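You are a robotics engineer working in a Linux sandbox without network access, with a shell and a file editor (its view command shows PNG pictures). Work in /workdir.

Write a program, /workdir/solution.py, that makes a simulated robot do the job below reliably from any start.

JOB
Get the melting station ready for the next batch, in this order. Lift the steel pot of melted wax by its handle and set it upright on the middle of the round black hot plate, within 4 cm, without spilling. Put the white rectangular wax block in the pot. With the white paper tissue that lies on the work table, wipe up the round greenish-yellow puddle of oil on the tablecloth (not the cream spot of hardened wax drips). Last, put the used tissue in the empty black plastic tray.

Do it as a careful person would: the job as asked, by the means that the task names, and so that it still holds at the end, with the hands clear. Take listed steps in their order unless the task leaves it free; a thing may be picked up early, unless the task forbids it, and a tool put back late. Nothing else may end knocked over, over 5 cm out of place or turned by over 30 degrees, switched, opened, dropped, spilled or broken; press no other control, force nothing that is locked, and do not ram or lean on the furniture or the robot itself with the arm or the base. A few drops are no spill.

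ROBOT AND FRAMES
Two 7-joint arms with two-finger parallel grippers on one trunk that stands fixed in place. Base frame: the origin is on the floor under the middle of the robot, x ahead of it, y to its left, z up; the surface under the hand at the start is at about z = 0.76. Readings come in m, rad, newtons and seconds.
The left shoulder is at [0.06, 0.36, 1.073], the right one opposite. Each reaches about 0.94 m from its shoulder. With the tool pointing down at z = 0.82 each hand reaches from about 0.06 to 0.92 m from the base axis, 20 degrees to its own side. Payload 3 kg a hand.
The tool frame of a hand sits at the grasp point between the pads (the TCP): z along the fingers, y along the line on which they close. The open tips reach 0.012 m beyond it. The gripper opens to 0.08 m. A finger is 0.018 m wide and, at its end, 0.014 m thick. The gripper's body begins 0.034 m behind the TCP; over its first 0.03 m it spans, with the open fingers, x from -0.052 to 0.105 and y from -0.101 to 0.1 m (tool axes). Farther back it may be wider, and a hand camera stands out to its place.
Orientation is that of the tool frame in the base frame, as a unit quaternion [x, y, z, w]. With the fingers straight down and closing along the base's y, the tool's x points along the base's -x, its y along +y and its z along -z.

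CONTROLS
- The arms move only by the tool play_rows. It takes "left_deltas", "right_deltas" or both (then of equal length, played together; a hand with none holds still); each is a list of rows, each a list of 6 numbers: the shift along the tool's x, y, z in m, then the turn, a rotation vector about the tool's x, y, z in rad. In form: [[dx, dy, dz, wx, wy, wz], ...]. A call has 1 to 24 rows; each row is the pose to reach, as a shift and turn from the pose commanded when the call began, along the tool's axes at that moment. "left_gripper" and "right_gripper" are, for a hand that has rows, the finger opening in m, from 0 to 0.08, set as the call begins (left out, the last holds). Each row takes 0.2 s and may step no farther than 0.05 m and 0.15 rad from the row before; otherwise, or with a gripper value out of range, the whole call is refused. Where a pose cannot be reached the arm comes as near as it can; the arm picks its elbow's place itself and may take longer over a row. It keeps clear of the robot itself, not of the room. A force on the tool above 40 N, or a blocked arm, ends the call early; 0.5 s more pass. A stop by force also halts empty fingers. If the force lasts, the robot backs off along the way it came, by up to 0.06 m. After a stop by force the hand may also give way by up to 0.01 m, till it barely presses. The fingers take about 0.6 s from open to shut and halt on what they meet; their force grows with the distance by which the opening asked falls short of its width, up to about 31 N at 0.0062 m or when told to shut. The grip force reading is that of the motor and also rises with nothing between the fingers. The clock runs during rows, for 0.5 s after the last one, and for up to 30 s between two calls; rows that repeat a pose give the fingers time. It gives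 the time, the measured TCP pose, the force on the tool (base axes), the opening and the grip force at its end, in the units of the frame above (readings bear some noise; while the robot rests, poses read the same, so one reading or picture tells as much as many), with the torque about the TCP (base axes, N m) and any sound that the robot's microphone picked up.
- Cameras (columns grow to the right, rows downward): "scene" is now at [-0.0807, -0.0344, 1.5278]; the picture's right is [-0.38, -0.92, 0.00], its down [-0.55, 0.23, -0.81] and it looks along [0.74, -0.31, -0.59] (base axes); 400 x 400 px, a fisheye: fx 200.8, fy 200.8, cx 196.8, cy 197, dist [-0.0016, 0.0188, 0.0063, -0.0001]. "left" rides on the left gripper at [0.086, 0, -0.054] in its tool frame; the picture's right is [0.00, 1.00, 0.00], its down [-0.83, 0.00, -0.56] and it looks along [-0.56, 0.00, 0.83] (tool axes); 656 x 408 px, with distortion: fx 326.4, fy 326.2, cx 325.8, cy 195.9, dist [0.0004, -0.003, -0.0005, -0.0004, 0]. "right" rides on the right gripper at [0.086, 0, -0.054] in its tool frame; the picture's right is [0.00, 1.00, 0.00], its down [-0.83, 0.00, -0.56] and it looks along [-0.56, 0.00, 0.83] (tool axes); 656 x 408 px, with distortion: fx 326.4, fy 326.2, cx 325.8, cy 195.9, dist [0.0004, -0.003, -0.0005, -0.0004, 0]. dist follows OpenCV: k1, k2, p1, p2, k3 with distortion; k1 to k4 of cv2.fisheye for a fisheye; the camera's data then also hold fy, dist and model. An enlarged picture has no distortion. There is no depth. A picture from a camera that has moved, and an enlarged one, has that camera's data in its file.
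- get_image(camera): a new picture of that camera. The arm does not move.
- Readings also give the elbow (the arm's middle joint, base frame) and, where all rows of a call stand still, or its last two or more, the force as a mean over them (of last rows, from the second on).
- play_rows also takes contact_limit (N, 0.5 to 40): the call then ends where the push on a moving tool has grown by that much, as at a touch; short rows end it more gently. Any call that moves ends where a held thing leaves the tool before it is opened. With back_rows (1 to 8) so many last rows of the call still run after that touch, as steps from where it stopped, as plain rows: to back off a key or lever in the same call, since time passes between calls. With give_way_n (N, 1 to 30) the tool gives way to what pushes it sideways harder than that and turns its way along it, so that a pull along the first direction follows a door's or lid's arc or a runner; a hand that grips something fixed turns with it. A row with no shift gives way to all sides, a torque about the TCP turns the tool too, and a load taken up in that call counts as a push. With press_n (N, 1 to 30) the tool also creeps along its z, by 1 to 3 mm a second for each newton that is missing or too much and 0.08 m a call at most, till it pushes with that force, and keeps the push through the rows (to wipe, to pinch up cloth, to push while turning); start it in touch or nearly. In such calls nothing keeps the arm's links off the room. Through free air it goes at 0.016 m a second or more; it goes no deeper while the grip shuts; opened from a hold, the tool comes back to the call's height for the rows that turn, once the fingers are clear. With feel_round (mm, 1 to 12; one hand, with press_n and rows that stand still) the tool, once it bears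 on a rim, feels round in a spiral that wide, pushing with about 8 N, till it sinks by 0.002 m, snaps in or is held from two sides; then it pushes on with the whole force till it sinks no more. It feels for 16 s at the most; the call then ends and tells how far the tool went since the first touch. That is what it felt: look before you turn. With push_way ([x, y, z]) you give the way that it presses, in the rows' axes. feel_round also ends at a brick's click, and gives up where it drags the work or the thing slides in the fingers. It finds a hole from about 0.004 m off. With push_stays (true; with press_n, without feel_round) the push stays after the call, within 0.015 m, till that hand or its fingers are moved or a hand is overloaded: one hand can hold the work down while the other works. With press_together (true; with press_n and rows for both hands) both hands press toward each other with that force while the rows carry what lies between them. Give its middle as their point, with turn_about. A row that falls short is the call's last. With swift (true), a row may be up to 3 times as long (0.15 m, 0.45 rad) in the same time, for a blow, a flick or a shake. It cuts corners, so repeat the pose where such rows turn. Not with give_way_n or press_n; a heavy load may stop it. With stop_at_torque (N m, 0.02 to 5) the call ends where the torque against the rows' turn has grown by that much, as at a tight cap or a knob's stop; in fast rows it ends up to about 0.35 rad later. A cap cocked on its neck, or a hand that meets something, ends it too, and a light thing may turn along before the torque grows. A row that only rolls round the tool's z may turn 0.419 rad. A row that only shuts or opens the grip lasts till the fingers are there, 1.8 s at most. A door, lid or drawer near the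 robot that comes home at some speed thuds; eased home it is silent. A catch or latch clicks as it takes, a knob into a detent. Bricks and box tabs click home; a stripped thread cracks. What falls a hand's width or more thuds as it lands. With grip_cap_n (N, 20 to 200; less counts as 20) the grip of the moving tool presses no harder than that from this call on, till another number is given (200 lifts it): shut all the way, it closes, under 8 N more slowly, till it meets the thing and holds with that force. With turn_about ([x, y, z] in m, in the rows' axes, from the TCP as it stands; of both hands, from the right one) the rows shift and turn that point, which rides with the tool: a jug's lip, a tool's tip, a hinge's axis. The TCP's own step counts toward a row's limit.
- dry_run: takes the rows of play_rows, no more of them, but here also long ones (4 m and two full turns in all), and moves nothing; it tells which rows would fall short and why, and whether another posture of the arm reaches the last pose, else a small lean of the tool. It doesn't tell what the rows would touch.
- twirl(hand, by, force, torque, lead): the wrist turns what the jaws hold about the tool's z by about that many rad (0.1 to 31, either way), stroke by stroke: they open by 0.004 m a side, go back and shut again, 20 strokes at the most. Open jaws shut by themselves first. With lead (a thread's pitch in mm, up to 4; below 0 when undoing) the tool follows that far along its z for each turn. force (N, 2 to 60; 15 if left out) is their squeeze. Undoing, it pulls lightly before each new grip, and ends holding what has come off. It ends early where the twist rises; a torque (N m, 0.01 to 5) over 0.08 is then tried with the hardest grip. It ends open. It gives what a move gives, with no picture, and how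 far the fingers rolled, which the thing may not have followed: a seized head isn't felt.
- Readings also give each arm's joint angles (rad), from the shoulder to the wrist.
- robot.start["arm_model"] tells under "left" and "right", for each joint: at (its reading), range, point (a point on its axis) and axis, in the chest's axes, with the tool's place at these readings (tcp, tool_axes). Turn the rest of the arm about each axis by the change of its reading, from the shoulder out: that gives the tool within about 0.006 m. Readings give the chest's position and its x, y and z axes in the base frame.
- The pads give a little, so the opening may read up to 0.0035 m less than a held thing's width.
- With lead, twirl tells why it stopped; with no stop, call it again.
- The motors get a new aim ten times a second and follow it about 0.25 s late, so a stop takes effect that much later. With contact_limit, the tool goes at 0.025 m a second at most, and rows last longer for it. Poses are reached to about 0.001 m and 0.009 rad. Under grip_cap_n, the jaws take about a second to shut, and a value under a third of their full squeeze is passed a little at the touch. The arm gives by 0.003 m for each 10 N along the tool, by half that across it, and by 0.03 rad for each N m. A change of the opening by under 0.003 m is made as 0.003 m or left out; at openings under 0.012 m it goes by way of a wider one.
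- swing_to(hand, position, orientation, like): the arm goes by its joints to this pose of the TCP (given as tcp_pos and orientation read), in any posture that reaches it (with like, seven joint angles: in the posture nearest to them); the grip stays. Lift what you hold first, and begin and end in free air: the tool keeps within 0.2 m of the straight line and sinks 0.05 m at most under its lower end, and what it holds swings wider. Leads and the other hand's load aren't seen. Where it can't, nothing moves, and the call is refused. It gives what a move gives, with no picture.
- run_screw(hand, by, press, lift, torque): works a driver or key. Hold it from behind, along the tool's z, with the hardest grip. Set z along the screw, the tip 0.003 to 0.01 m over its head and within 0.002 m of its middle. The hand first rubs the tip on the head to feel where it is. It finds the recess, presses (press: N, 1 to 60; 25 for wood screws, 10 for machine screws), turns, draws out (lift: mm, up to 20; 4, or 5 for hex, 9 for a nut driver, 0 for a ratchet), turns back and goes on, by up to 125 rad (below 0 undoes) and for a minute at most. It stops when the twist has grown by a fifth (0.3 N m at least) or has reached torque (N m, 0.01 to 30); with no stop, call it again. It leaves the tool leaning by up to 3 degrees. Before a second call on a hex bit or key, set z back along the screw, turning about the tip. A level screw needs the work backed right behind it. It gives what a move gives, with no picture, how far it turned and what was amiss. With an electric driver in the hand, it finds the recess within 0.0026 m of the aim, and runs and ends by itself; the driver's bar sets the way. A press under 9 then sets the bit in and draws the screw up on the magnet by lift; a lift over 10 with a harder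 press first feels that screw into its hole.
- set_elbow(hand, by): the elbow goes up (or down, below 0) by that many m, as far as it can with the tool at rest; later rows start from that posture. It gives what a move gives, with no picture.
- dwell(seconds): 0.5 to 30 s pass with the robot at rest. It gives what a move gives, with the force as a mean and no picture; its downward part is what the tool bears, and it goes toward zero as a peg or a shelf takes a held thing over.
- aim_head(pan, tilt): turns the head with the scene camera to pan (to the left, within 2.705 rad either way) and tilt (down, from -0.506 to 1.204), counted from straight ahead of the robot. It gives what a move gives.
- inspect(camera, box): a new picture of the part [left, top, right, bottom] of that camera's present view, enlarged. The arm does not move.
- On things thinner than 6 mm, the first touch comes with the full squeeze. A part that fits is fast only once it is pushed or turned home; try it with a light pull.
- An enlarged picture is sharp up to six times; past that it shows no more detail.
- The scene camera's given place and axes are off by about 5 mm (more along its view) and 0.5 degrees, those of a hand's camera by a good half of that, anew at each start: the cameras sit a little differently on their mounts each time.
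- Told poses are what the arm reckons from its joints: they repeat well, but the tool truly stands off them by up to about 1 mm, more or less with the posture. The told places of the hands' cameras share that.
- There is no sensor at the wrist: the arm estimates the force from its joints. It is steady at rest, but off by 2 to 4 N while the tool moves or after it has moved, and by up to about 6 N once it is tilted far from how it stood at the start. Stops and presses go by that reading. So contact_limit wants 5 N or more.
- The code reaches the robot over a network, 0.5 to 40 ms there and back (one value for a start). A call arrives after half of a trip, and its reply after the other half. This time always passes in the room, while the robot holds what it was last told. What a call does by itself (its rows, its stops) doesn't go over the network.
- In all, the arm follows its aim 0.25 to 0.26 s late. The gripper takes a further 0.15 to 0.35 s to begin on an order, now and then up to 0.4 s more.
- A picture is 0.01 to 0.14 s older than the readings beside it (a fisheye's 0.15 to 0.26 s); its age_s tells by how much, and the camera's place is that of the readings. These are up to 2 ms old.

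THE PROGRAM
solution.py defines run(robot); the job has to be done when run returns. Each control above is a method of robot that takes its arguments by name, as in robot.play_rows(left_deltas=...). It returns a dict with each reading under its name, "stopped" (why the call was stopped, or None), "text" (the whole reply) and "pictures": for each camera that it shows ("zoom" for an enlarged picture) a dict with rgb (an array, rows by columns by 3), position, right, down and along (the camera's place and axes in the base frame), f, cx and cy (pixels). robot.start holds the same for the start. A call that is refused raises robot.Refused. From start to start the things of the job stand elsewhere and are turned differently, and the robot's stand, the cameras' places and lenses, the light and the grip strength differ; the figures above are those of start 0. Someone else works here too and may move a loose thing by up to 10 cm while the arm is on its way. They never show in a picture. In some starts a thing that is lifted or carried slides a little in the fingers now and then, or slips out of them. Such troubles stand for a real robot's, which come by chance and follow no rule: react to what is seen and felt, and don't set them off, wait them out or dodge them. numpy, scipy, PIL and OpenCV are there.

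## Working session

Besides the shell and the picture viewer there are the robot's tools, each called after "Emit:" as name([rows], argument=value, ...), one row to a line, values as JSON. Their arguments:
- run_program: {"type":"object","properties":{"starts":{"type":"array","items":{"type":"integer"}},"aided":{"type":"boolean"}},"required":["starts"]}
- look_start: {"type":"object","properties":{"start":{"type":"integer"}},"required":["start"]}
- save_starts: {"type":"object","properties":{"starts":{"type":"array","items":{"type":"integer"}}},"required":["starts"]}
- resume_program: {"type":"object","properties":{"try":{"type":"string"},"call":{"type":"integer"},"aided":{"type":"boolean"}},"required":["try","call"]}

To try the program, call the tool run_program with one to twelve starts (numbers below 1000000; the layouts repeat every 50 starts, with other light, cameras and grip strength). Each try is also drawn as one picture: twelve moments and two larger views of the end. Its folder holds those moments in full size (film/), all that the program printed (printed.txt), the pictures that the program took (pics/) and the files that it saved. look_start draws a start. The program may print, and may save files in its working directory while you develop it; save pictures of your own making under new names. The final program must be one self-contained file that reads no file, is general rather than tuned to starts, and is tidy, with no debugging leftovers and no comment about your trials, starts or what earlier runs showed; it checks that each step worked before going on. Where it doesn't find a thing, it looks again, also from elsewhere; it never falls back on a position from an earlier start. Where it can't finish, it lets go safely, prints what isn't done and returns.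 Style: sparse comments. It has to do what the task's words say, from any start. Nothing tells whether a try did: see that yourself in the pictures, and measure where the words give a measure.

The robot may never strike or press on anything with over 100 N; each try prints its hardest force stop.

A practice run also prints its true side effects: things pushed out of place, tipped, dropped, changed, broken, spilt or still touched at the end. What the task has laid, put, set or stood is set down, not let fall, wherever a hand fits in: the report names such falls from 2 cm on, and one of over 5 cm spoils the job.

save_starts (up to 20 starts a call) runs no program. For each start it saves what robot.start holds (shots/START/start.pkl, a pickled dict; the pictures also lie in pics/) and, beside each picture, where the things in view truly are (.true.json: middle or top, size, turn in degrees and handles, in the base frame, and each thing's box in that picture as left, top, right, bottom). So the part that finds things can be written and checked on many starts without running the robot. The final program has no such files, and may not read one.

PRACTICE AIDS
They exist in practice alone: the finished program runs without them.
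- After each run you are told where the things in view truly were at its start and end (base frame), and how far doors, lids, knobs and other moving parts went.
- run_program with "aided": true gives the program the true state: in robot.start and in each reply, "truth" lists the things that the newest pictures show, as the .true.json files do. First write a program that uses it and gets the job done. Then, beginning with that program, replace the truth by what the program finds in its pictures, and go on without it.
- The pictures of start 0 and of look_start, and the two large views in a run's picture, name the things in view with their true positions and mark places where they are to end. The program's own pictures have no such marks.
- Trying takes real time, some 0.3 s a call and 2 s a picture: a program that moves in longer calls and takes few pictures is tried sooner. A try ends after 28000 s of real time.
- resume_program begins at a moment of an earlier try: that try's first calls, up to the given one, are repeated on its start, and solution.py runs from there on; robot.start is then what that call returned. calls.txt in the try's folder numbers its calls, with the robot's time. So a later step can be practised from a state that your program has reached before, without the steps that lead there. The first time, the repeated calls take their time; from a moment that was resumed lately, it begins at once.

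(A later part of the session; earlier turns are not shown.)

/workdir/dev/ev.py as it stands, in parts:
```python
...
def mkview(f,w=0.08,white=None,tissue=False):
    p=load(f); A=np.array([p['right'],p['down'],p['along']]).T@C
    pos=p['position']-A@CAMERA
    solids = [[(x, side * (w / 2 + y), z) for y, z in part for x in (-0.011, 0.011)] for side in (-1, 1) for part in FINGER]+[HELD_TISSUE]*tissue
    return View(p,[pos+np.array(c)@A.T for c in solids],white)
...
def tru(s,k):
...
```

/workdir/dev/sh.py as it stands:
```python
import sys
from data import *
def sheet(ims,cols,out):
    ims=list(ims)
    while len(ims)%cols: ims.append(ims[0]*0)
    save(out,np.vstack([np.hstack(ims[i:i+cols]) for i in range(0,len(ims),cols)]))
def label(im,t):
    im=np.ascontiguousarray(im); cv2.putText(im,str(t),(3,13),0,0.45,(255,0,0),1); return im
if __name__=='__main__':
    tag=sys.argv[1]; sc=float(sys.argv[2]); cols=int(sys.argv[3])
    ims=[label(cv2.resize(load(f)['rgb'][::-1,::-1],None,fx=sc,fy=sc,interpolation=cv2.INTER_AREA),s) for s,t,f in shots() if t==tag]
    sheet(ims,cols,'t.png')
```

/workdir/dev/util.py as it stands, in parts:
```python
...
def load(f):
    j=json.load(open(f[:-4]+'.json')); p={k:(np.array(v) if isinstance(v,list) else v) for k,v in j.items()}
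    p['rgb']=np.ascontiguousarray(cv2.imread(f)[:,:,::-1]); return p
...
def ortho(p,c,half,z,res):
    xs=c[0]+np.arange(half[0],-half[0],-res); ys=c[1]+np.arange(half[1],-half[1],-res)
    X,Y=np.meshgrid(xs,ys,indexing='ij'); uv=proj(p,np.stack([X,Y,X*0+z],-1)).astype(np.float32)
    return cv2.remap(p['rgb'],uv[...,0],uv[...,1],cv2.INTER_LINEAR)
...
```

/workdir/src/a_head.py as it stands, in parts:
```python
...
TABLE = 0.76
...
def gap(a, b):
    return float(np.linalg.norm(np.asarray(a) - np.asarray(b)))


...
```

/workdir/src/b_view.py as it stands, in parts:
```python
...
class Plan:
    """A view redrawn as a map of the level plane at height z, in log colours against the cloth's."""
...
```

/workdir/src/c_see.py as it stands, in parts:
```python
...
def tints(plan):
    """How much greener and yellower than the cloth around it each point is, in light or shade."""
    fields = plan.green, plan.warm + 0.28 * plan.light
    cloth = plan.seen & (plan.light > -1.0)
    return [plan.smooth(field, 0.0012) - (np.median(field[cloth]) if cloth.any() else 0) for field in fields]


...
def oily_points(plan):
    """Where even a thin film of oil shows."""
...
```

Emit:
run_program(starts=[100,101,102,103,104,105,106,107,108,109])

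```text
start 100: the program ran to its end; ended at 129 s after 82 calls; force stops 0; side effects: none; picture: runs/019_start100/film.png
truly, at the start (base frame, m): melting pot middle [0.53, 0.09, 0.792], turned -90.0 degrees; hot plate top [0.83, 0.21, 0.832], turned -90.0 degrees; wax block middle [0.399, -0.159, 0.769], turned -121.0 degrees; paper tissue middle [0.681, -0.114, 0.767], its own corners [[0.685, -0.064, 0.766], [0.681, -0.064, 0.766], [0.681, -0.064, 0.767], [0.685, -0.065, 0.767]], 29% lying open; black plastic tray middle [0.458, -0.322, 0.772], turned -11.0 degrees; power strip switch middle [0.619, 0.362, 0.79], turned to 12.0 degrees (shut -12.0, open 12.0); hot plate cord middle [0.638, 0.307, 0.749]; power strip middle [0.663, 0.363, 0.774], turned -90.0 degrees; hot plate plug middle [0.7, 0.363, 0.79], turned -90.0 degrees; fringed coaster middle [0.718, -0.334, 0.762], turned -90.0 degrees; plastic beaker middle [0.768, 0.045, 0.816], turned -132.0 degrees; heat dial middle [0.786, 0.149, 0.782], turned to 0.0 degrees (shut 0.0, open 180.0); empty tealight tin middle [0.749, 0.478, 0.87], turned -107.0 degrees; wicked tealight tin middle [0.767, -0.181, 0.77], turned 4.0 degrees; wood slice coaster middle [0.764, 0.049, 0.765], turned -50.0 degrees; hot plate middle [0.83, 0.21, 0.796], turned -90.0 degrees
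truly, at the end (base frame, m): melting pot middle [0.784, 0.201, 0.864], turned -80.0 degrees; hot plate top [0.83, 0.21, 0.832], turned -90.0 degrees; wax block middle [0.83, 0.208, 0.845], turned 175.0 degrees; paper tissue middle [0.681, -0.114, 0.767], its own corners [[0.685, -0.064, 0.766], [0.681, -0.064, 0.766], [0.681, -0.064, 0.767], [0.685, -0.065, 0.767]], 29% lying open; black plastic tray middle [0.458, -0.322, 0.772], turned -11.0 degrees; power strip switch middle [0.619, 0.362, 0.79], turned to 12.0 degrees (shut -12.0, open 12.0); hot plate plug middle [0.7, 0.363, 0.79], turned -90.0 degrees; empty tealight tin middle [0.775, 0.406, 0.868], turned -93.0 degrees; empty tealight tin middle [0.749, 0.478, 0.87], turned -107.0 degrees; power strip middle [0.663, 0.363, 0.774], turned -90.0 degrees; empty tealight tin middle [0.763, 0.402, 0.847], turned -74.0 degrees; empty tealight tin middle [0.75, 0.446, 0.855], turned -90.0 degrees; empty tealight tin middle [0.753, 0.422, 0.84], turned -91.0 degrees; empty tealight tin middle [0.801, 0.395, 0.872], turned -80.0 degrees; hot plate cord middle [0.638, 0.307, 0.749]; empty tealight tin middle [0.755, 0.468, 0.84], turned -80.0 degrees
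truly, parts that move: power strip switch turns from -12 (shut) to 12 (open) degrees: 12 at the start, 12 to 12 on the way, 12 at the end; heat dial turns from 0 (shut) to 180 (open) degrees: 0 at the start, 0 to 0 on the way, 0 at the end

start 101: the program ran to its end; ended at 131 s after 82 calls; force stops 0; side effects: none; picture: runs/019_start101/film.png
truly, at the start (base frame, m): melting pot middle [0.58, 0.09, 0.792], turned -90.0 degrees; hot plate top [0.88, 0.21, 0.832], turned -90.0 degrees; wax block middle [0.454, -0.048, 0.769], turned -36.0 degrees; paper tissue middle [0.731, -0.114, 0.767], its own corners [[0.735, -0.064, 0.766], [0.731, -0.064, 0.766], [0.731, -0.064, 0.767], [0.735, -0.065, 0.767]], 29% lying open; black plastic tray middle [0.555, -0.38, 0.772], turned 62.0 degrees; fringed coaster middle [0.768, -0.334, 0.762], turned -90.0 degrees; wicked tealight tin middle [0.817, -0.181, 0.77], turned 4.0 degrees; power strip switch middle [0.669, 0.362, 0.79], turned to 12.0 degrees (shut -12.0, open 12.0); wicked tealight tin middle [0.856, -0.181, 0.77], turned 17.0 degrees; wicked tealight tin middle [0.848, -0.143, 0.771], turned -157.0 degrees; wicked tealight tin middle [0.844, -0.103, 0.77], turned -57.0 degrees; wicked tealight tin middle [0.825, -0.068, 0.77], turned 126.0 degrees
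truly, at the end (base frame, m): melting pot middle [0.839, 0.202, 0.864], turned -80.0 degrees; hot plate top [0.88, 0.21, 0.832], turned -90.0 degrees; wax block middle [0.876, 0.21, 0.845], turned 174.0 degrees; paper tissue middle [0.731, -0.114, 0.767], its own corners [[0.735, -0.064, 0.766], [0.731, -0.064, 0.766], [0.731, -0.064, 0.767], [0.735, -0.065, 0.767]], 29% lying open; black plastic tray middle [0.555, -0.38, 0.772], turned 62.0 degrees; power strip switch middle [0.669, 0.362, 0.79], turned to 12.0 degrees (shut -12.0, open 12.0); power strip middle [0.713, 0.363, 0.774], turned -90.0 degrees; hot plate plug middle [0.75, 0.363, 0.79], turned -90.0 degrees; hot plate cord middle [0.688, 0.307, 0.749]; empty tealight tin middle [0.799, 0.478, 0.87], turned -107.0 degrees; empty tealight tin middle [0.825, 0.406, 0.868], turned -93.0 degrees; empty tealight tin middle [0.8, 0.446, 0.855], turned -90.0 degrees; empty tealight tin middle [0.813, 0.402, 0.847], turned -74.0 degrees; empty tealight tin middle [0.803, 0.422, 0.84], turned -91.0 degrees; empty tealight tin middle [0.851, 0.395, 0.872], turned -80.0 degrees; empty tealight tin middle [0.805, 0.468, 0.84], turned -80.0 degrees
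truly, parts that move: power strip switch turns from -12 (shut) to 12 (open) degrees: 12 at the start, 12 to 12 on the way, 12 at the end; heat dial turns from 0 (shut) to 180 (open) degrees: 0 at the start, 0 to 0 on the way, 0 at the end

start 102: the program ran to its end; ended at 145 s after 92 calls; force stops 0; side effects: none; picture: runs/019_start102/film.png
truly, at the start (base frame, m): melting pot middle [0.499, 0.173, 0.792], turned -99.0 degrees; hot plate top [0.83, 0.26, 0.832], turned -90.0 degrees; wax block middle [0.607, -0.028, 0.769], turned -134.0 degrees; paper tissue middle [0.681, -0.064, 0.767], its own corners [[0.685, -0.014, 0.766], [0.681, -0.014, 0.766], [0.681, -0.014, 0.767], [0.685, -0.015, 0.767]], 29% lying open; black plastic tray middle [0.47, -0.224, 0.772], turned 158.0 degrees; fringed coaster middle [0.718, -0.284, 0.762], turned -90.0 degrees; wicked tealight tin middle [0.767, -0.131, 0.77], turned 4.0 degrees; power strip switch middle [0.619, 0.412, 0.79], turned to 12.0 degrees (shut -12.0, open 12.0); glass votive candle middle [0.839, -0.28, 0.786], turned -84.0 degrees; glass votive candle middle [0.831, -0.332, 0.786], turned -48.0 degrees; glass votive candle middle [0.824, -0.385, 0.786], turned -56.0 degrees; hot plate plug middle [0.7, 0.413, 0.79], turned -90.0 degrees; wicked tealight tin middle [0.806, -0.131, 0.77], turned 17.0 degrees; hot plate cord middle [0.638, 0.357, 0.749]; empty tealight tin middle [0.775, 0.456, 0.868], turned -93.0 degrees; power strip middle [0.663, 0.413, 0.774], turned -90.0 degrees
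truly, at the end (base frame, m): melting pot middle [0.784, 0.253, 0.864], turned -80.0 degrees; hot plate top [0.83, 0.26, 0.832], turned -90.0 degrees; wax block middle [0.831, 0.262, 0.845], turned 175.0 degrees; paper tissue middle [0.681, -0.064, 0.767], its own corners [[0.685, -0.014, 0.766], [0.681, -0.014, 0.766], [0.681, -0.014, 0.767], [0.685, -0.015, 0.767]], 29% lying open; black plastic tray middle [0.47, -0.224, 0.772], turned 158.0 degrees; power strip switch middle [0.619, 0.412, 0.79], turned to 12.0 degrees (shut -12.0, open 12.0); hot plate plug middle [0.7, 0.413, 0.79], turned -90.0 degrees; power strip middle [0.663, 0.413, 0.774], turned -90.0 degrees; hot plate cord middle [0.638, 0.357, 0.749]; empty tealight tin middle [0.775, 0.456, 0.868], turned -93.0 degrees; empty tealight tin middle [0.763, 0.452, 0.847], turned -74.0 degrees; empty tealight tin middle [0.753, 0.472, 0.84], turned -91.0 degrees; empty tealight tin middle [0.75, 0.496, 0.855], turned -90.0 degrees; empty tealight tin middle [0.749, 0.528, 0.87], turned -107.0 degrees; empty tealight tin middle [0.801, 0.445, 0.872], turned -80.0 degrees; empty tealight tin middle [0.786, 0.502, 0.86], turned 172.0 degrees
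truly, parts that move: power strip switch turns from -12 (shut) to 12 (open) degrees: 12 at the start, 12 to 12 on the way, 12 at the end; heat dial turns from 0 (shut) to 180 (open) degrees: 0 at the start, 0 to 0 on the way, 0 at the end

start 103: the program ran to its end; ended at 138 s after 85 calls; force stops 0; side effects: none; picture: runs/019_start103/film.png
truly, at the start (base frame, m): melting pot middle [0.48, 0.14, 0.792], turned -90.0 degrees; hot plate top [0.78, 0.26, 0.832], turned -90.0 degrees; wax block middle [0.308, -0.108, 0.769], turned -88.0 degrees; paper tissue middle [0.631, -0.064, 0.767], its own corners [[0.635, -0.014, 0.766], [0.631, -0.014, 0.766], [0.631, -0.014, 0.767], [0.635, -0.015, 0.767]], 29% lying open; black plastic tray middle [0.372, -0.319, 0.772], turned -103.0 degrees; fringed coaster middle [0.668, -0.284, 0.762], turned -90.0 degrees; glass votive candle middle [0.789, -0.28, 0.786], turned -84.0 degrees; glass votive candle middle [0.781, -0.332, 0.786], turned -48.0 degrees; wicked tealight tin middle [0.717, -0.131, 0.77], turned 4.0 degrees; glass votive candle middle [0.774, -0.385, 0.786], turned -56.0 degrees; plastic beaker middle [0.718, 0.095, 0.816], turned -132.0 degrees; wicked tealight tin middle [0.756, -0.131, 0.77], turned 17.0 degrees; empty tealight tin middle [0.751, 0.445, 0.872], turned -80.0 degrees; glass votive candle middle [0.84, -0.287, 0.786], turned -73.0 degrees; wick holder stick middle [0.797, -0.156, 0.773], turned -164.0 degrees; heat dial middle [0.736, 0.199, 0.782], turned to 0.0 degrees (shut 0.0, open 180.0)
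truly, at the end (base frame, m): melting pot middle [0.733, 0.25, 0.864], turned -79.0 degrees; hot plate top [0.78, 0.26, 0.832], turned -90.0 degrees; wax block middle [0.779, 0.256, 0.845], turned 175.0 degrees; paper tissue middle [0.631, -0.064, 0.767], its own corners [[0.635, -0.014, 0.766], [0.631, -0.014, 0.766], [0.631, -0.014, 0.767], [0.635, -0.015, 0.767]], 29% lying open; black plastic tray middle [0.372, -0.319, 0.772], turned -103.0 degrees; power strip switch middle [0.569, 0.412, 0.79], turned to 12.0 degrees (shut -12.0, open 12.0); empty tealight tin middle [0.725, 0.456, 0.868], turned -93.0 degrees; hot plate plug middle [0.65, 0.413, 0.79], turned -90.0 degrees; empty tealight tin middle [0.713, 0.452, 0.847], turned -74.0 degrees; empty tealight tin middle [0.751, 0.445, 0.872], turned -80.0 degrees; power strip middle [0.613, 0.413, 0.774], turned -90.0 degrees; empty tealight tin middle [0.703, 0.472, 0.84], turned -91.0 degrees; empty tealight tin middle [0.7, 0.496, 0.855], turned -90.0 degrees; empty tealight tin middle [0.699, 0.528, 0.87], turned -107.0 degrees; hot plate cord middle [0.588, 0.357, 0.749]; empty tealight tin middle [0.779, 0.465, 0.878], turned -76.0 degrees
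truly, parts that move: heat dial turns from 0 (shut) to 180 (open) degrees: 0 at the start, 0 to 0 on the way, 0 at the end; power strip switch turns from -12 (shut) to 12 (open) degrees: 12 at the start, 12 to 12 on the way, 12 at the end

start 104: the program ran to its end; ended at 128 s after 85 calls; force stops 0; side effects: none; picture: runs/019_start104/film.png
truly, at the start (base frame, m): melting pot middle [0.48, 0.09, 0.792], turned -90.0 degrees; hot plate top [0.78, 0.21, 0.832], turned -90.0 degrees; wax block middle [0.364, -0.042, 0.769], turned 51.0 degrees; paper tissue middle [0.631, -0.114, 0.767], its own corners [[0.635, -0.064, 0.766], [0.631, -0.064, 0.766], [0.631, -0.064, 0.767], [0.635, -0.065, 0.767]], 29% lying open; black plastic tray middle [0.462, -0.357, 0.772], turned -131.0 degrees; plastic beaker middle [0.718, 0.045, 0.816], turned -132.0 degrees; heat dial middle [0.736, 0.149, 0.782], turned to 0.0 degrees (shut 0.0, open 180.0); wood slice coaster middle [0.714, 0.049, 0.765], turned -50.0 degrees; hot plate middle [0.78, 0.21, 0.796], turned -90.0 degrees; power strip switch middle [0.569, 0.362, 0.79], turned to 12.0 degrees (shut -12.0, open 12.0); hot plate plug middle [0.65, 0.363, 0.79], turned -90.0 degrees; hot plate cord middle [0.588, 0.307, 0.749]; empty tealight tin middle [0.751, 0.395, 0.872], turned -80.0 degrees; power strip middle [0.613, 0.363, 0.774], turned -90.0 degrees; empty tealight tin middle [0.713, 0.402, 0.847], turned -74.0 degrees; empty tealight tin middle [0.725, 0.406, 0.868], turned -93.0 degrees
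truly, at the end (base frame, m): melting pot middle [0.734, 0.201, 0.864], turned -78.0 degrees; hot plate top [0.78, 0.21, 0.832], turned -90.0 degrees; wax block middle [0.785, 0.206, 0.845], turned -6.0 degrees; paper tissue middle [0.631, -0.114, 0.767], its own corners [[0.635, -0.064, 0.766], [0.631, -0.064, 0.766], [0.631, -0.064, 0.767], [0.635, -0.065, 0.767]], 29% lying open; black plastic tray middle [0.462, -0.357, 0.772], turned -131.0 degrees; power strip switch middle [0.569, 0.362, 0.79], turned to 12.0 degrees (shut -12.0, open 12.0); empty tealight tin middle [0.725, 0.406, 0.868], turned -93.0 degrees; empty tealight tin middle [0.713, 0.402, 0.847], turned -74.0 degrees; empty tealight tin middle [0.699, 0.478, 0.87], turned -107.0 degrees; empty tealight tin middle [0.7, 0.446, 0.855], turned -90.0 degrees; hot plate plug middle [0.65, 0.363, 0.79], turned -90.0 degrees; empty tealight tin middle [0.703, 0.422, 0.84], turned -91.0 degrees; empty tealight tin middle [0.751, 0.395, 0.872], turned -80.0 degrees; power strip middle [0.613, 0.363, 0.774], turned -90.0 degrees; empty tealight tin middle [0.736, 0.452, 0.86], turned 172.0 degrees; empty tealight tin middle [0.779, 0.415, 0.878], turned -76.0 degrees
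truly, parts that move: heat dial turns from 0 (shut) to 180 (open) degrees: 0 at the start, 0 to 0 on the way, 0 at the end; power strip switch turns from -12 (shut) to 12 (open) degrees: 12 at the start, 12 to 12 on the way, 12 at the end

start 105: the program ran to its end; ended at 99 s after 70 calls; force stops 0; side effects: melting pot was dropped, not set down; melting pot was let fall 7 cm into its place; picture: runs/019_start105/film.png
truly, at the start (base frame, m): melting pot middle [0.53, 0.14, 0.792], turned -90.0 degrees; hot plate top [0.83, 0.26, 0.832], turned -90.0 degrees; wax block middle [0.374, -0.042, 0.769], turned -76.0 degrees; paper tissue middle [0.681, -0.063, 0.767], its own corners [[0.685, -0.014, 0.766], [0.681, -0.014, 0.766], [0.681, -0.014, 0.767], [0.685, -0.014, 0.767]], 29% lying open; black plastic tray middle [0.429, -0.385, 0.772], turned -108.0 degrees; fringed coaster middle [0.718, -0.284, 0.762], turned -90.0 degrees; power strip switch middle [0.619, 0.413, 0.79], turned to 12.0 degrees (shut -12.0, open 12.0); wicked tealight tin middle [0.767, -0.131, 0.77], turned 4.0 degrees; hot plate plug middle [0.7, 0.413, 0.79], turned -90.0 degrees; hot plate cord middle [0.638, 0.357, 0.749]; power strip middle [0.663, 0.413, 0.774], turned -90.0 degrees; empty tealight tin middle [0.775, 0.456, 0.868], turned -93.0 degrees; glass votive candle middle [0.839, -0.28, 0.786], turned -84.0 degrees; empty tealight tin middle [0.763, 0.452, 0.847], turned -74.0 degrees; glass votive candle middle [0.831, -0.332, 0.786], turned -48.0 degrees; empty tealight tin middle [0.801, 0.445, 0.872], turned -80.0 degrees
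truly, at the end (base frame, m): melting pot middle [0.521, 0.139, 0.792], turned -100.0 degrees; hot plate top [0.83, 0.26, 0.832], turned -90.0 degrees; wax block middle [0.374, -0.042, 0.769], turned -76.0 degrees; paper tissue middle [0.681, -0.063, 0.767], its own corners [[0.685, -0.014, 0.766], [0.681, -0.014, 0.766], [0.681, -0.014, 0.767], [0.685, -0.014, 0.767]], 29% lying open; black plastic tray middle [0.429, -0.385, 0.772], turned -108.0 degrees; power strip middle [0.663, 0.413, 0.774], turned -90.0 degrees; hot plate cord middle [0.638, 0.357, 0.749]
truly, parts that move: power strip switch turns from -12 (shut) to 12 (open) degrees: 12 at the start, 12 to 12 on the way, 12 at the end; heat dial turns from 0 (shut) to 180 (open) degrees: 0 at the start, 0 to 0 on the way, 0 at the end
Stopped something is in the way of the handle

start 106: the program ran to its end; ended at 136 s after 85 calls; force stops 0; side effects: none; picture: runs/019_start106/film.png
truly, at the start (base frame, m): melting pot middle [0.48, 0.14, 0.792], turned -90.0 degrees; hot plate top [0.78, 0.26, 0.832], turned -90.0 degrees; wax block middle [0.332, -0.018, 0.769], turned -48.0 degrees; paper tissue middle [0.631, -0.064, 0.767], its own corners [[0.635, -0.014, 0.766], [0.631, -0.014, 0.766], [0.631, -0.014, 0.767], [0.635, -0.015, 0.767]], 29% lying open; black plastic tray middle [0.469, -0.352, 0.772], turned 39.0 degrees; plastic beaker middle [0.718, 0.095, 0.816], turned -132.0 degrees; power strip switch middle [0.569, 0.412, 0.79], turned to 12.0 degrees (shut -12.0, open 12.0); heat dial middle [0.736, 0.199, 0.782], turned to 0.0 degrees (shut 0.0, open 180.0); hot plate cord middle [0.588, 0.357, 0.749]; hot plate plug middle [0.65, 0.413, 0.79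], turned -90.0 degrees; wood slice coaster middle [0.714, 0.099, 0.765], turned -50.0 degrees; power strip middle [0.613, 0.413, 0.774], turned -90.0 degrees; hot plate middle [0.78, 0.26, 0.796], turned -90.0 degrees; fringed coaster middle [0.668, -0.284, 0.762], turned -90.0 degrees; empty tealight tin middle [0.713, 0.452, 0.847], turned -74.0 degrees; empty tealight tin middle [0.725, 0.456, 0.868], turned -93.0 degrees
truly, at the end (base frame, m): melting pot middle [0.737, 0.252, 0.864], turned -79.0 degrees; hot plate top [0.78, 0.26, 0.832], turned -90.0 degrees; wax block middle [0.785, 0.258, 0.845], turned 174.0 degrees; paper tissue middle [0.631, -0.064, 0.767], its own corners [[0.635, -0.014, 0.766], [0.631, -0.014, 0.766], [0.631, -0.014, 0.767], [0.635, -0.015, 0.767]], 29% lying open; black plastic tray middle [0.469, -0.352, 0.772], turned 39.0 degrees; power strip switch middle [0.569, 0.412, 0.79], turned to 12.0 degrees (shut -12.0, open 12.0); empty tealight tin middle [0.725, 0.456, 0.868], turned -93.0 degrees; hot plate plug middle [0.65, 0.413, 0.79], turned -90.0 degrees; empty tealight tin middle [0.713, 0.452, 0.847], turned -74.0 degrees; empty tealight tin middle [0.751, 0.445, 0.872], turned -80.0 degrees; power strip middle [0.613, 0.413, 0.774], turned -90.0 degrees; empty tealight tin middle [0.703, 0.472, 0.84], turned -91.0 degrees; empty tealight tin middle [0.7, 0.496, 0.855], turned -90.0 degrees; empty tealight tin middle [0.699, 0.528, 0.87], turned -107.0 degrees; hot plate cord middle [0.588, 0.357, 0.749]; empty tealight tin middle [0.779, 0.465, 0.878], turned -76.0 degrees
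truly, parts that move: power strip switch turns from -12 (shut) to 12 (open) degrees: 12 at the start, 12 to 12 on the way, 12 at the end; heat dial turns from 0 (shut) to 180 (open) degrees: 0 at the start, 0 to 0 on the way, 0 at the end

start 107: the program ran to its end; ended at 124 s after 81 calls; force stops 0; side effects: none; picture: runs/019_start107/film.png
truly, at the start (base frame, m): melting pot middle [0.48, 0.04, 0.792], turned -90.0 degrees; hot plate top [0.78, 0.16, 0.832], turned -90.0 degrees; wax block middle [0.526, -0.077, 0.769], turned 88.0 degrees; paper tissue middle [0.631, -0.163, 0.767], its own corners [[0.635, -0.114, 0.766], [0.631, -0.114, 0.766], [0.631, -0.114, 0.767], [0.635, -0.114, 0.767]], 29% lying open; black plastic tray middle [0.394, -0.326, 0.772], turned 7.0 degrees; power strip switch middle [0.569, 0.313, 0.79], turned to 12.0 degrees (shut -12.0, open 12.0); hot plate plug middle [0.65, 0.313, 0.79], turned -90.0 degrees; hot plate cord middle [0.588, 0.257, 0.749]; power strip middle [0.613, 0.313, 0.774], turned -90.0 degrees; empty tealight tin middle [0.725, 0.356, 0.868], turned -93.0 degrees; empty tealight tin middle [0.713, 0.352, 0.847], turned -74.0 degrees; empty tealight tin middle [0.751, 0.345, 0.872], turned -80.0 degrees; empty tealight tin middle [0.703, 0.372, 0.84], turned -91.0 degrees; empty tealight tin middle [0.7, 0.396, 0.855], turned -90.0 degrees; empty tealight tin middle [0.699, 0.428, 0.87], turned -107.0 degrees; heat dial middle [0.736, 0.1, 0.782], turned to 0.0 degrees (shut 0.0, open 180.0)
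truly, at the end (base frame, m): melting pot middle [0.732, 0.153, 0.864], turned -81.0 degrees; hot plate top [0.78, 0.16, 0.832], turned -90.0 degrees; wax block middle [0.776, 0.161, 0.845], turned -5.0 degrees; paper tissue middle [0.631, -0.163, 0.767], its own corners [[0.635, -0.114, 0.766], [0.631, -0.114, 0.766], [0.631, -0.114, 0.767], [0.635, -0.114, 0.767]], 29% lying open; black plastic tray middle [0.394, -0.326, 0.772], turned 7.0 degrees; empty tealight tin middle [0.699, 0.428, 0.87], turned -107.0 degrees; power strip switch middle [0.569, 0.313, 0.79], turned to 12.0 degrees (shut -12.0, open 12.0); empty tealight tin middle [0.725, 0.356, 0.868], turned -93.0 degrees; empty tealight tin middle [0.7, 0.396, 0.855], turned -90.0 degrees; empty tealight tin middle [0.713, 0.352, 0.847], turned -74.0 degrees; empty tealight tin middle [0.703, 0.372, 0.84], turned -91.0 degrees; empty tealight tin middle [0.751, 0.345, 0.872], turned -80.0 degrees; hot plate plug middle [0.65, 0.313, 0.79], turned -90.0 degrees; empty tealight tin middle [0.718, 0.433, 0.857], turned -103.0 degrees; empty tealight tin middle [0.736, 0.402, 0.86], turned 172.0 degrees; empty tealight tin middle [0.705, 0.418, 0.84], turned -80.0 degrees
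truly, parts that move: power strip switch turns from -12 (shut) to 12 (open) degrees: 12 at the start, 12 to 12 on the way, 12 at the end; heat dial turns from 0 (shut) to 180 (open) degrees: 0 at the start, 0 to 0 on the way, 0 at the end

start 108: the program ran to its end; ended at 188 s after 121 calls; force stops 0; side effects: none; picture: runs/019_start108/film.png
truly, at the start (base frame, m): melting pot middle [0.48, 0.04, 0.792], turned -90.0 degrees; hot plate top [0.78, 0.16, 0.832], turned -90.0 degrees; wax block middle [0.296, 0.043, 0.769], turned 83.0 degrees; paper tissue middle [0.631, -0.163, 0.767], its own corners [[0.635, -0.114, 0.766], [0.631, -0.114, 0.766], [0.631, -0.114, 0.767], [0.635, -0.114, 0.767]], 29% lying open; black plastic tray middle [0.351, -0.354, 0.772], turned 6.0 degrees; fringed coaster middle [0.668, -0.384, 0.762], turned -90.0 degrees; wicked tealight tin middle [0.717, -0.231, 0.77], turned 4.0 degrees; plastic beaker middle [0.718, -0.005, 0.816], turned -132.0 degrees; power strip switch middle [0.569, 0.313, 0.79], turned to 12.0 degrees (shut -12.0, open 12.0); empty tealight tin middle [0.725, 0.356, 0.868], turned -93.0 degrees; empty tealight tin middle [0.751, 0.345, 0.872], turned -80.0 degrees; hot plate plug middle [0.65, 0.313, 0.79], turned -90.0 degrees; heat dial middle [0.736, 0.1, 0.782], turned to 0.0 degrees (shut 0.0, open 180.0); empty tealight tin middle [0.713, 0.352, 0.847], turned -74.0 degrees; wicked tealight tin middle [0.756, -0.231, 0.77], turned 17.0 degrees; hot plate cord middle [0.588, 0.257, 0.749]
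truly, at the end (base frame, m): melting pot middle [0.734, 0.152, 0.864], turned -78.0 degrees; hot plate top [0.78, 0.16, 0.832], turned -90.0 degrees; wax block middle [0.781, 0.158, 0.845], turned -5.0 degrees; paper tissue middle [0.631, -0.163, 0.767], its own corners [[0.635, -0.114, 0.766], [0.631, -0.114, 0.766], [0.631, -0.114, 0.767], [0.635, -0.114, 0.767]], 29% lying open; black plastic tray middle [0.351, -0.354, 0.772], turned 6.0 degrees; empty tealight tin middle [0.699, 0.428, 0.87], turned -107.0 degrees; power strip switch middle [0.569, 0.313, 0.79], turned to 12.0 degrees (shut -12.0, open 12.0); empty tealight tin middle [0.725, 0.356, 0.868], turned -93.0 degrees; empty tealight tin middle [0.7, 0.396, 0.855], turned -90.0 degrees; empty tealight tin middle [0.713, 0.352, 0.847], turned -74.0 degrees; empty tealight tin middle [0.703, 0.372, 0.84], turned -91.0 degrees; empty tealight tin middle [0.751, 0.345, 0.872], turned -80.0 degrees; hot plate plug middle [0.65, 0.313, 0.79], turned -90.0 degrees; empty tealight tin middle [0.718, 0.433, 0.857], turned -103.0 degrees; empty tealight tin middle [0.736, 0.402, 0.86], turned 172.0 degrees; empty tealight tin middle [0.705, 0.418, 0.84], turned -80.0 degrees
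truly, parts that move: power strip switch turns from -12 (shut) to 12 (open) degrees: 12 at the start, 12 to 12 on the way, 12 at the end; heat dial turns from 0 (shut) to 180 (open) degrees: 0 at the start, 0 to 0 on the way, 0 at the end

start 109: the program ran to its end; ended at 162 s after 106 calls; force stops 0; side effects: none; picture: runs/019_start109/film.png
truly, at the start (base frame, m): melting pot middle [0.53, 0.09, 0.792], turned -90.0 degrees; hot plate top [0.83, 0.21, 0.832], turned -90.0 degrees; wax block middle [0.573, -0.024, 0.769], turned -93.0 degrees; paper tissue middle [0.681, -0.114, 0.767], its own corners [[0.685, -0.064, 0.766], [0.681, -0.064, 0.766], [0.681, -0.064, 0.767], [0.685, -0.065, 0.767]], 29% lying open; black plastic tray middle [0.396, -0.292, 0.772], turned -133.0 degrees; power strip switch middle [0.619, 0.362, 0.79], turned to 12.0 degrees (shut -12.0, open 12.0); hot plate cord middle [0.638, 0.307, 0.749]; power strip middle [0.663, 0.363, 0.774], turned -90.0 degrees; fringed coaster middle [0.718, -0.334, 0.762], turned -90.0 degrees; hot plate plug middle [0.7, 0.363, 0.79], turned -90.0 degrees; wicked tealight tin middle [0.767, -0.181, 0.77], turned 4.0 degrees; empty tealight tin middle [0.775, 0.406, 0.868], turned -93.0 degrees; empty tealight tin middle [0.801, 0.395, 0.872], turned -80.0 degrees; empty tealight tin middle [0.749, 0.478, 0.87], turned -107.0 degrees; glass votive candle middle [0.839, -0.33, 0.786], turned -84.0 degrees; wicked tealight tin middle [0.806, -0.181, 0.77], turned 17.0 degrees
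truly, at the end (base frame, m): melting pot middle [0.784, 0.202, 0.864], turned -79.0 degrees; paper tissue middle [0.681, -0.114, 0.767], its own corners [[0.685, -0.064, 0.766], [0.681, -0.064, 0.766], [0.681, -0.064, 0.767], [0.685, -0.065, 0.767]], 29% lying open; black plastic tray middle [0.427, -0.198, 0.772], turned -133.0 degrees; hot plate plug middle [0.7, 0.363, 0.79], turned -90.0 degrees; empty tealight tin middle [0.775, 0.406, 0.868], turned -93.0 degrees; empty tealight tin middle [0.749, 0.478, 0.87], turned -107.0 degrees; power strip middle [0.663, 0.363, 0.774], turned -90.0 degrees; empty tealight tin middle [0.801, 0.395, 0.872], turned -80.0 degrees; hot plate cord middle [0.638, 0.307, 0.749]; empty tealight tin middle [0.786, 0.452, 0.86], turned 172.0 degrees; empty tealight tin middle [0.829, 0.415, 0.878], turned -76.0 degrees; empty tealight tin middle [0.821, 0.467, 0.873], turned -89.0 degrees; small colander basket middle [0.806, 0.441, 0.84], turned -90.0 degrees; empty tealight tin middle [0.809, 0.481, 0.859], turned -103.0 degrees
truly, parts that move: power strip switch turns from -12 (shut) to 12 (open) degrees: 12 at the start, 12 to 12 on the way, 12 at the end; heat dial turns from 0 (shut) to 180 (open) degrees: 0 at the start, 0 to 0 on the way, 0 at the end
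```

```bash
cd /workdir; cut -c1-260 runs/019_start105/log.txt; echo; cut -c1-110 runs/019_start105/calls.txt | sed -n 10,48p; echo; tail -n +16 runs/019_start109/log.txt | cut -c1-150
```

```text
wide left hot plate ((0.8257 0.2565) 0. 1.3761) {disc=1.3761}
close left hot plate ((0.8263 0.2595) 0. 1.4664) {disc=1.4664}
wide left pot ((0.5783 0.1391) -0.0132 1.3899) {wax=0.3841 disc=1.4052 second=0.3357}
close left pot ((0.5765 0.14) 0.0033 1.5592) {wax=0.8266 disc=2.7137 second=0.6696}
hover pot ((0.5758 0.1401) 0.0063 2.3234) {wax=0.8192 disc=1.7541 second=0.6065}
watch ((0.8268 0.2491) 0. 0.9675)
in hand 0.07 (0.104 -0.0018) {wax=0.7246 disc=1.2061}
take pot 0.0323 28.5
  ended left 31. (0.471 0.1391 0.9203) (0.4715 0.1397 0.9395) stopped in row 11 (left hand): the held thing left the tool; the commanded pose is now the measured one ()
SETBACK the pot slipped out
close left hot plate ((0.8265 0.2597) 0. 1.4996) {disc=1.4996}
close left pot ((0.5669 0.1293) -0.1775 1.3879) {wax=0.8253 disc=2.7267 second=0.4548}
hover pot ((0.566 0.1307) -0.167 2.053) {wax=0.8133 disc=1.7258 second=0.5126}
SETBACK something is in the way of the handle
  elbow left (0.237 0.2259 1.3129)
close left hot plate ((0.8261 0.2594) 0. 1.4709) {disc=1.4709}
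close left pot ((0.5666 0.1304) -0.1692 1.8874) {wax=0.8264 disc=2.7502 second=0.5374}
hover pot ((0.5648 0.1303) -0.1677 2.4963) {wax=0.8172 disc=1.7693 second=0.6489}
SETBACK something is in the way of the handle
close left hot plate ((0.8262 0.2596) 0. 1.4949) {disc=1.4949}
close left pot ((0.5663 0.1295) -0.1767 2.0059) {wax=0.8278 disc=2.746 second=0.509}
hover pot ((0.5649 0.1311) -0.1677 2.323) {wax=0.8173 disc=1.8201 second=0.6084}
SETBACK something is in the way of the handle
close left hot plate ((0.8264 0.2596) 0. 1.4872) {disc=1.4872}
close left pot ((0.5669 0.1296) -0.1752 1.9358) {wax=0.8276 disc=2.7533 second=0.546}
hover pot ((0.5649 0.1312) -0.1655 2.448) {wax=0.8176 disc=1.823 second=0.6192}
SETBACK something is in the way of the handle
  elbow left (0.0681 0.5241 1.3549)
END 99.3

10 17.0 s play_rows
11 18.0 s play_rows
12 18.0 s get_image
13 21.6 s play_rows
14 24.8 s play_rows
15 24.8 s get_image
16 24.9 s get_image
17 26.8 s play_rows
18 28.5 s play_rows
19 31.0 s play_rows
20 32.3 s play_rows
21 33.5 s play_rows
22 34.8 s play_rows
23 38.0 s play_rows
24 40.1 s play_rows
25 40.1 s get_image
26 42.3 s play_rows
27 42.3 s get_image
28 43.7 s play_rows
29 44.6 s play_rows
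30 44.7 s get_image
31 48.0 s play_rows
32 49.6 s play_rows
33 50.7 s play_rows
34 52.1 s play_rows
35 54.4 s play_rows
36 55.6 s set_elbow
37 55.6 s get_image
38 57.6 s play_rows
39 57.7 s get_image
40 59.0 s play_rows
41 59.9 s play_rows
42 60.0 s get_image
43 63.5 s play_rows
44 65.2 s play_rows
45 66.4 s play_rows
46 67.4 s play_rows
47 69.8 s play_rows
48 69.8 s get_image

lay (0.8332 0.2062 0.866) -3.2416 0.
hover pot on the hot plate ((0.837 0.2104) 0. 2.1489) {wax=0.8034 disc=2.1489}
laid (0.8334 0.2067 0.8665) 0.0351 (0.7 0.2 -1.8)
close left pot on the hot plate ((0.8335 0.212) 0. 2.2598) {wax=0.6169 disc=2.2598}
block in pot True {wax=0.6169 disc=2.2598 pale=1715}
  elbow left (0.025 0.263 1.3829)
wide right oil puddle ((0.4992 -0.0996) 0. 1.9422) {p=((27.87 2.2132 1.9422 -0.2377 0.7116))}
close right oil puddle None {}
wide right oil puddle ((0.4988 -0.0989) 0. 1.9404) {p=((26.96 2.2183 1.9404 -0.2422 0.7052))}
close right oil puddle None {}
wide right oil puddle ((0.4978 -0.0995) 0. 1.9566) {p=((27.57 2.1773 1.9566 -0.2406 0.6444))}
close right oil puddle None {}
wide right oil puddle ((0.499 -0.1009) 0. 1.9434) {p=((28.1 2.3001 1.9434 -0.235 0.6736))}
close right oil puddle None {}
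wide right oil puddle None {}
wide right oil puddle None {}
wide left oil puddle None {}
  elbow left (-0.006 0.2789 1.3821)
wide left oil puddle ((0.5002 -0.1032) 0. 1.2098) {p=((8.8 1.9586 1.2098 -0.2537 1.0193))}
close left oil puddle ((0.5 -0.1045) 0. 1.4884) {p=((11.47 2.0622 1.4884 -0.247 1.0315))}
oil 3392 ((3366 0.4993 -0.1005 0.0517 0.0455) (26 0.4805 -0.1252 0.0258 0.0527)) 0
wide right tray ((0.3983 -0.2875) 0.8232 1.222) {w0.085=1.222}
close right tray ((0.3968 -0.292) 0.8259 1.4525) {w0.085=1.4525}
wide right tissue ((0.6798 -0.1145) 1.0877 1.5502) {w0.043=1.5502}
close right tissue ((0.6793 -0.1145) 1.0847 1.3477) {w0.043=1.3477}
hover tissue ((0.6806 -0.1163) 1.109 1.5874) {w0.043=1.5874}
close right tissue ((0.6795 -0.1145) 1.0865 1.3835) {w0.043=1.3835}
hover tray ((0.3971 -0.2926) 0.8199 1.7142) {w0.085=1.7142}
close right tray ((0.4284 -0.1987) 0.8169 1.5287) {w0.085=1.5287}
close right tray ((0.4267 -0.197) 0.8199 1.4828) {w0.085=1.4828}
END 161.9
```

```bash
cd /workdir; for s in 100 101 102 103 104 106 107 108; do echo == $s; grep -E 'None|SETBACK|ended|hover|watch|in hand|lay|laid|take' runs/019_start$s/log.txt | sed -E 's/\{.*\}//; s/\(\([^)]*\) [-0-9.]+ ([0-9.]+)\)/s=\1/' | cut -c1-70 | tr '\n' ';'; echo; done
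```

```text
== 100
hover pot s=2.4394 ;watch s=0.9627;in hand 0.0701 (0.1059 0.0002) ;take pot 0.032 28.4;watch s=1.0871;in hand 0.032 (0.1058 -0.0005) ;wide left wax block None ;hover wax block s=1.0996 ;take wax block 0.0355 70.;lay (0.8323 0.2077 0.866) -3.2416 0.;hover pot on the hot plate s=1.989 ;laid (0.8318 0.2084 0.8661) 0.0355 (-0.9 -2. -0.8);hover tissue s=1.5323 ;hover tray s=1.6921 ;
== 101
hover pot s=2.302 ;watch s=0.8724;in hand 0.07 (0.1036 -0.0017) ;take pot 0.0324 27.9;watch s=1.1633;in hand 0.0324 (0.0999 -0.0002) ;wide left wax block None ;hover wax block s=1.3376 ;take wax block 0.0355 67.8;lay (0.8773 0.2101 0.866) -3.2416 0.16;hover pot on the hot plate s=1.1998 ;laid (0.8754 0.2104 0.8699) 0.0353 (0.5 -0.5 -0.8);hover tissue s=1.2486 ;hover tray s=1.6928 ;
== 102
hover pot s=2.2735 ;  ended left 21.5 (0.4427 0.1844 0.8546) (0.4419 0.1849 0.8175) out of;SETBACK something is in the way of the handle;hover pot s=2.3857 ;watch s=0.9197;in hand 0.0699 (0.1073 -0.0016) ;take pot 0.0322 46.4;watch s=1.1366;in hand 0.0322 (0.1069 -0.0018) ;hover wax block s=1.2052 ;take wax block 0.0354 82.4;lay (0.8333 0.2601 0.866) -3.2416 0.;hover pot on the hot plate s=1.9329 ;laid (0.8323 0.261 0.8641) 0.0354 (-1.7 1. -2.);hover tissue s=1.1332 ;hover tray s=1.7563 ;
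== 103
hover pot s=2.282 ;watch s=0.9461;in hand 0.0701 (0.1067 0.) ;take pot 0.0322 33.9;watch s=1.0859;in hand 0.0322 (0.1059 0.0002) ;wide left wax block None ;hover wax block s=1.4222 ;take wax block 0.0355 75.5;lay (0.78 0.2553 0.866) -3.2416 0.;hover pot on the hot plate s=2.1106 ;laid (0.7799 0.2559 0.8656) 0.0354 (-0.4 -0.1 -0.5);wide right tray None ;hover tissue s=1.0423 ;hover tray s=1.6812 ;
== 104
hover pot s=2.4584 ;watch s=0.9721;in hand 0.07 (0.1042 -0.) ;take pot 0.0326 29.8;watch s=1.097;in hand 0.0326 (0.1038 -0.0011) ;wide left wax block None ;hover wax block s=1.2739 ;take wax block 0.0355 71.5;lay (0.7849 0.2067 0.866) -3.2416 0.;hover pot on the hot plate s=1.7962 ;laid (0.7849 0.2072 0.8655) 0.0353 (0.5 1.6 0.2);wide right tray None ;hover tissue s=1.1631 ;hover tray s=1.743 ;
== 106
hover pot s=2.2601 ;watch s=0.8443;in hand 0.07 (0.1028 -0.0001) ;take pot 0.0325 30.3;watch s=0.948;in hand 0.0315 (0.1092 -0.0002) ;wide left wax block None ;hover wax block s=1.4282 ;take wax block 0.0353 74.1;lay (0.7857 0.2581 0.866) -3.2416 0.;hover pot on the hot plate s=1.9917 ;laid (0.7857 0.2582 0.8666) 0.0353 (-0.1 0.5 -0.3);wide right tray None ;hover tissue s=1.4045 ;hover tray s=1.7801 ;
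== 107
hover pot s=2.3191 ;watch s=0.9761;in hand 0.0699 (0.1022 -0.0012) ;take pot 0.0331 28.3;watch s=1.0865;in hand 0.0331 (0.103 -0.0005) ;wide left wax block None ;hover wax block s=1.2331 ;take wax block 0.0352 67.6;lay (0.7812 0.1613 0.866) -3.2416 0.;hover pot on the hot plate s=2.0538 ;laid (0.7808 0.1612 0.8657) 0.0352 (0.2 -0.5 -1.5);hover tissue s=1.4886 ;hover tray s=1.6916 ;
== 108
hover pot s=2.2383 ;watch s=0.9208;in hand 0.0699 (0.1059 0.0003) ;take pot 0.0318 28.7;  ended left 30.8 (0.4206 0.0406 0.8973) (0.4205 0.0412 0.9395) stoppe;SETBACK the pot slipped out;hover pot s=2.2997 ;watch s=0.849;in hand 0.0699 (0.1044 0.0028) ;take pot 0.0322 54.5;watch s=1.0606;in hand 0.0322 (0.1039 0.0022) ;wide left wax block None ;hover wax block s=1.1717 ;take wax block 0.0352 96.;lay (0.7806 0.1593 0.866) -3.2416 0.;  ended left 99.6 (0.5401 0.1027 0.9532) (0.7806 0.1593 0.956) stopped;SETBACK the wax block slipped out;close left wax block None ;hover wax block s=1.3107 ;take wax block 0.0352 127.;lay (0.7809 0.1582 0.866) -3.2416 0.;hover pot on the hot plate s=1.9576 ;laid (0.7806 0.158 0.8656) 0.0352 (-1.1 0.4 -0.8);wide right tray None ;hover tissue s=1.4708 ;hover tray s=1.6786 ;
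```

```bash
cd /workdir/dev; ls ../runs/019_start109/pics | grep png | tr '\n' ' '; python - <<'E'
from ev import *
import pickle
st=pickle.load(open('/workdir/shots/0/start.pkl','rb'))
for side in ('left','right'):
    print(side,{k:np.round(v,3).tolist() for k,v in st['arm_model'][side].items()})
ims=[]
for s in range(100,110):
    c=tru(s,'puddle')[0]; best=None
    for f in sorted(glob.glob(f'/workdir/runs/019_start{s}/pics/*_right.png')):
        e=load(f)['position']
        if gap(e[:2],c)<0.06 and e[2]<1.1: best=f;break
    if best is None: continue
    v=mkview(best); pl=Plan(v,c,0.085,TABLE,0.001); g,y=tints(pl); m=np.linalg.norm(pl.xy-c-0.003,axis=-1)<0.015
    print(s,np.round([np.median(x[m]) for x in (g,y,pl.light,pl.warm)],3),len(oily_points(pl)))
    ims.append(label(ortho(load(best),c,(0.06,0.06),0.76,0.0008),s))
sheet(ims,9,'t.png')
E
```

```text
000_left.png 000_right.png 000_scene.png 004_left.png 006_left.png 008_left.png 011_left.png 014_left.png 018_right.png 019_left.png 026_right.png 028_left.png 038_left.png 041_left.png 043_left.png 047_left.png 054_left.png 061_left.png 066_right.png 069_right.png 071_right.png 074_right.png 076_right.png 079_right.png 081_right.png 083_right.png 086_right.png 088_right.png 092_left.png 095_left.png 098_left.png 101_right.png 104_right.png 106_right.png 108_right.png 112_right.png 114_right.png 117_right.png 121_right.png 126_right.png 128_right.png Traceback (most recent call last):
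  File "<stdin>", line 5, in <module>
    return _wrapfunc(a, 'round', decimals=decimals, out=out)
    return _wrapit(obj, method, *args, **kwds)
    result = getattr(arr, method)(*args, **kwds)
numpy._core._exceptions._UFuncOutputCastingError: Cannot cast ufunc 'multiply' output from dtype('float64') to dtype('bool') with casting rule 'same_kind'
```

View /workdir/dev/t.png

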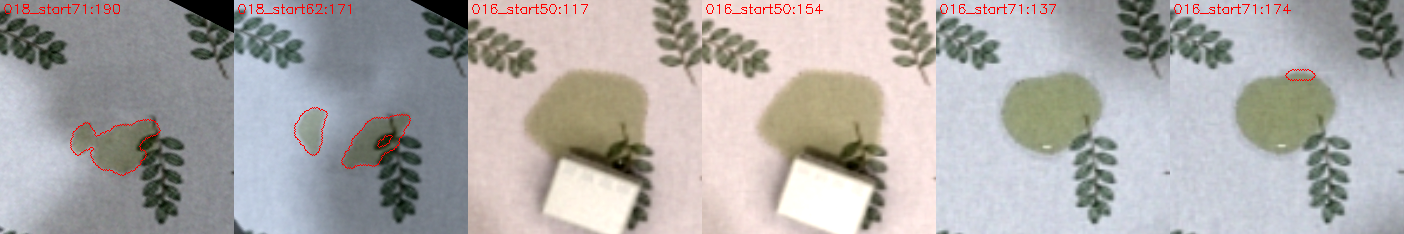

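```bash
cd /workdir/dev; python - <<'E'
from ev import *
import pickle
st=pickle.load(open('/workdir/shots/0/start.pkl','rb'))
for side in ('left','right'):
    print(side,{k:np.round(np.array(v,float),3).tolist() for k,v in st['arm_model'][side].items()})
ims=[]
for s in range(100,110):
    c=tru(s,'puddle')[0]; best=None
    for f in sorted(glob.glob(f'/workdir/runs/019_start{s}/pics/*_right.png')):
        e=load(f)['position']
        if gap(e[:2],c)<0.06 and e[2]<1.1: best=f;break
    if best is None: continue
    v=mkview(best); pl=Plan(v,c,0.085,TABLE,0.001); g,y=tints(pl); m=np.linalg.norm(pl.xy-c-0.003,axis=-1)<0.015
    print(s,np.round([np.median(x[m]) for x in (g,y,pl.light,pl.warm)],3),len(oily_points(pl)))
    ims.append(label(ortho(load(best),c,(0.06,0.06),0.76,0.0008),s))
sheet(ims,9,'t.png')
E
```

```text
left {'at': [0.223, 0.034, 0.096, 1.941, -0.003, 1.168, 0.32], 'range': [[-2.862, 2.862], [-1.728, 1.728], [-2.862, 2.862], [0.105, 3.037], [-2.862, 2.862], [-0.576, 3.124], [-3.648, 2.077]], 'point': [[0.06, 0.36, 0.0], [0.06, 0.36, 0.0], [0.07, 0.358, 0.316], [0.149, 0.332, 0.313], [0.515, 0.21, 0.238], [0.515, 0.21, 0.238], [0.598, 0.183, 0.131]], 'axis': [[0.0, 0.0, -1.0], [0.221, 0.975, 0.0], [-0.033, 0.008, -0.999], [0.314, 0.949, -0.003], [-0.873, 0.29, 0.393], [0.315, 0.949, -0.001], [0.001, 0.0, 1.0]], 'slides': [0.0, 0.0, 0.0, 0.0, 0.0, 0.0, 0.0], 'tcp': [0.598, 0.183, 0.031], 'tool_axes': [[-1.0, 0.001, 0.001], [0.001, 1.0, -0.0], [-0.001, -0.0, -1.0]]}
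right {'at': [0.186, -0.391, 0.12, 2.477, 0.052, 1.054, 0.271], 'range': [[-2.862, 2.862], [-1.728, 1.728], [-2.862, 2.862], [0.105, 3.037], [-2.862, 2.862], [-0.576, 3.124], [-3.648, 2.077]], 'point': [[0.06, -0.36, 0.0], [0.06, -0.36, 0.0], [-0.058, -0.382, 0.292], [0.014, -0.358, 0.323], [0.374, -0.254, 0.205], [0.374, -0.254, 0.205], [0.459, -0.231, 0.098]], 'axis': [[0.0, 0.0, 1.0], [-0.185, 0.983, 0.0], [-0.374, -0.07, 0.925], [-0.292, 0.955, -0.046], [0.837, 0.233, -0.495], [-0.268, 0.963, -0.001], [-0.001, -0.001, -1.0]], 'slides': [0.0, 0.0, 0.0, 0.0, 0.0, 0.0, 0.0], 'tcp': [0.458, -0.231, -0.002], 'tool_axes': [[-1.0, -0.0, 0.001], [-0.0, 1.0, -0.001], [-0.001, -0.001, -1.0]]}
100 [ 0.059  0.12  -0.533  0.241] 2197
101 [ 0.058  0.116 -0.58   0.25 ] 2237
102 [ 0.06   0.126 -0.542  0.251] 2243
103 [ 0.058  0.12  -0.59   0.254] 2211
104 [ 0.049  0.06  -0.487  0.175] 3385
106 [ 0.059  0.11  -0.541  0.239] 2113
107 [ 0.057  0.137 -0.469  0.233] 2310
108 [ 0.06   0.142 -0.358  0.214] 2270
109 [ 0.048  0.047 -0.571  0.175] 3272
```

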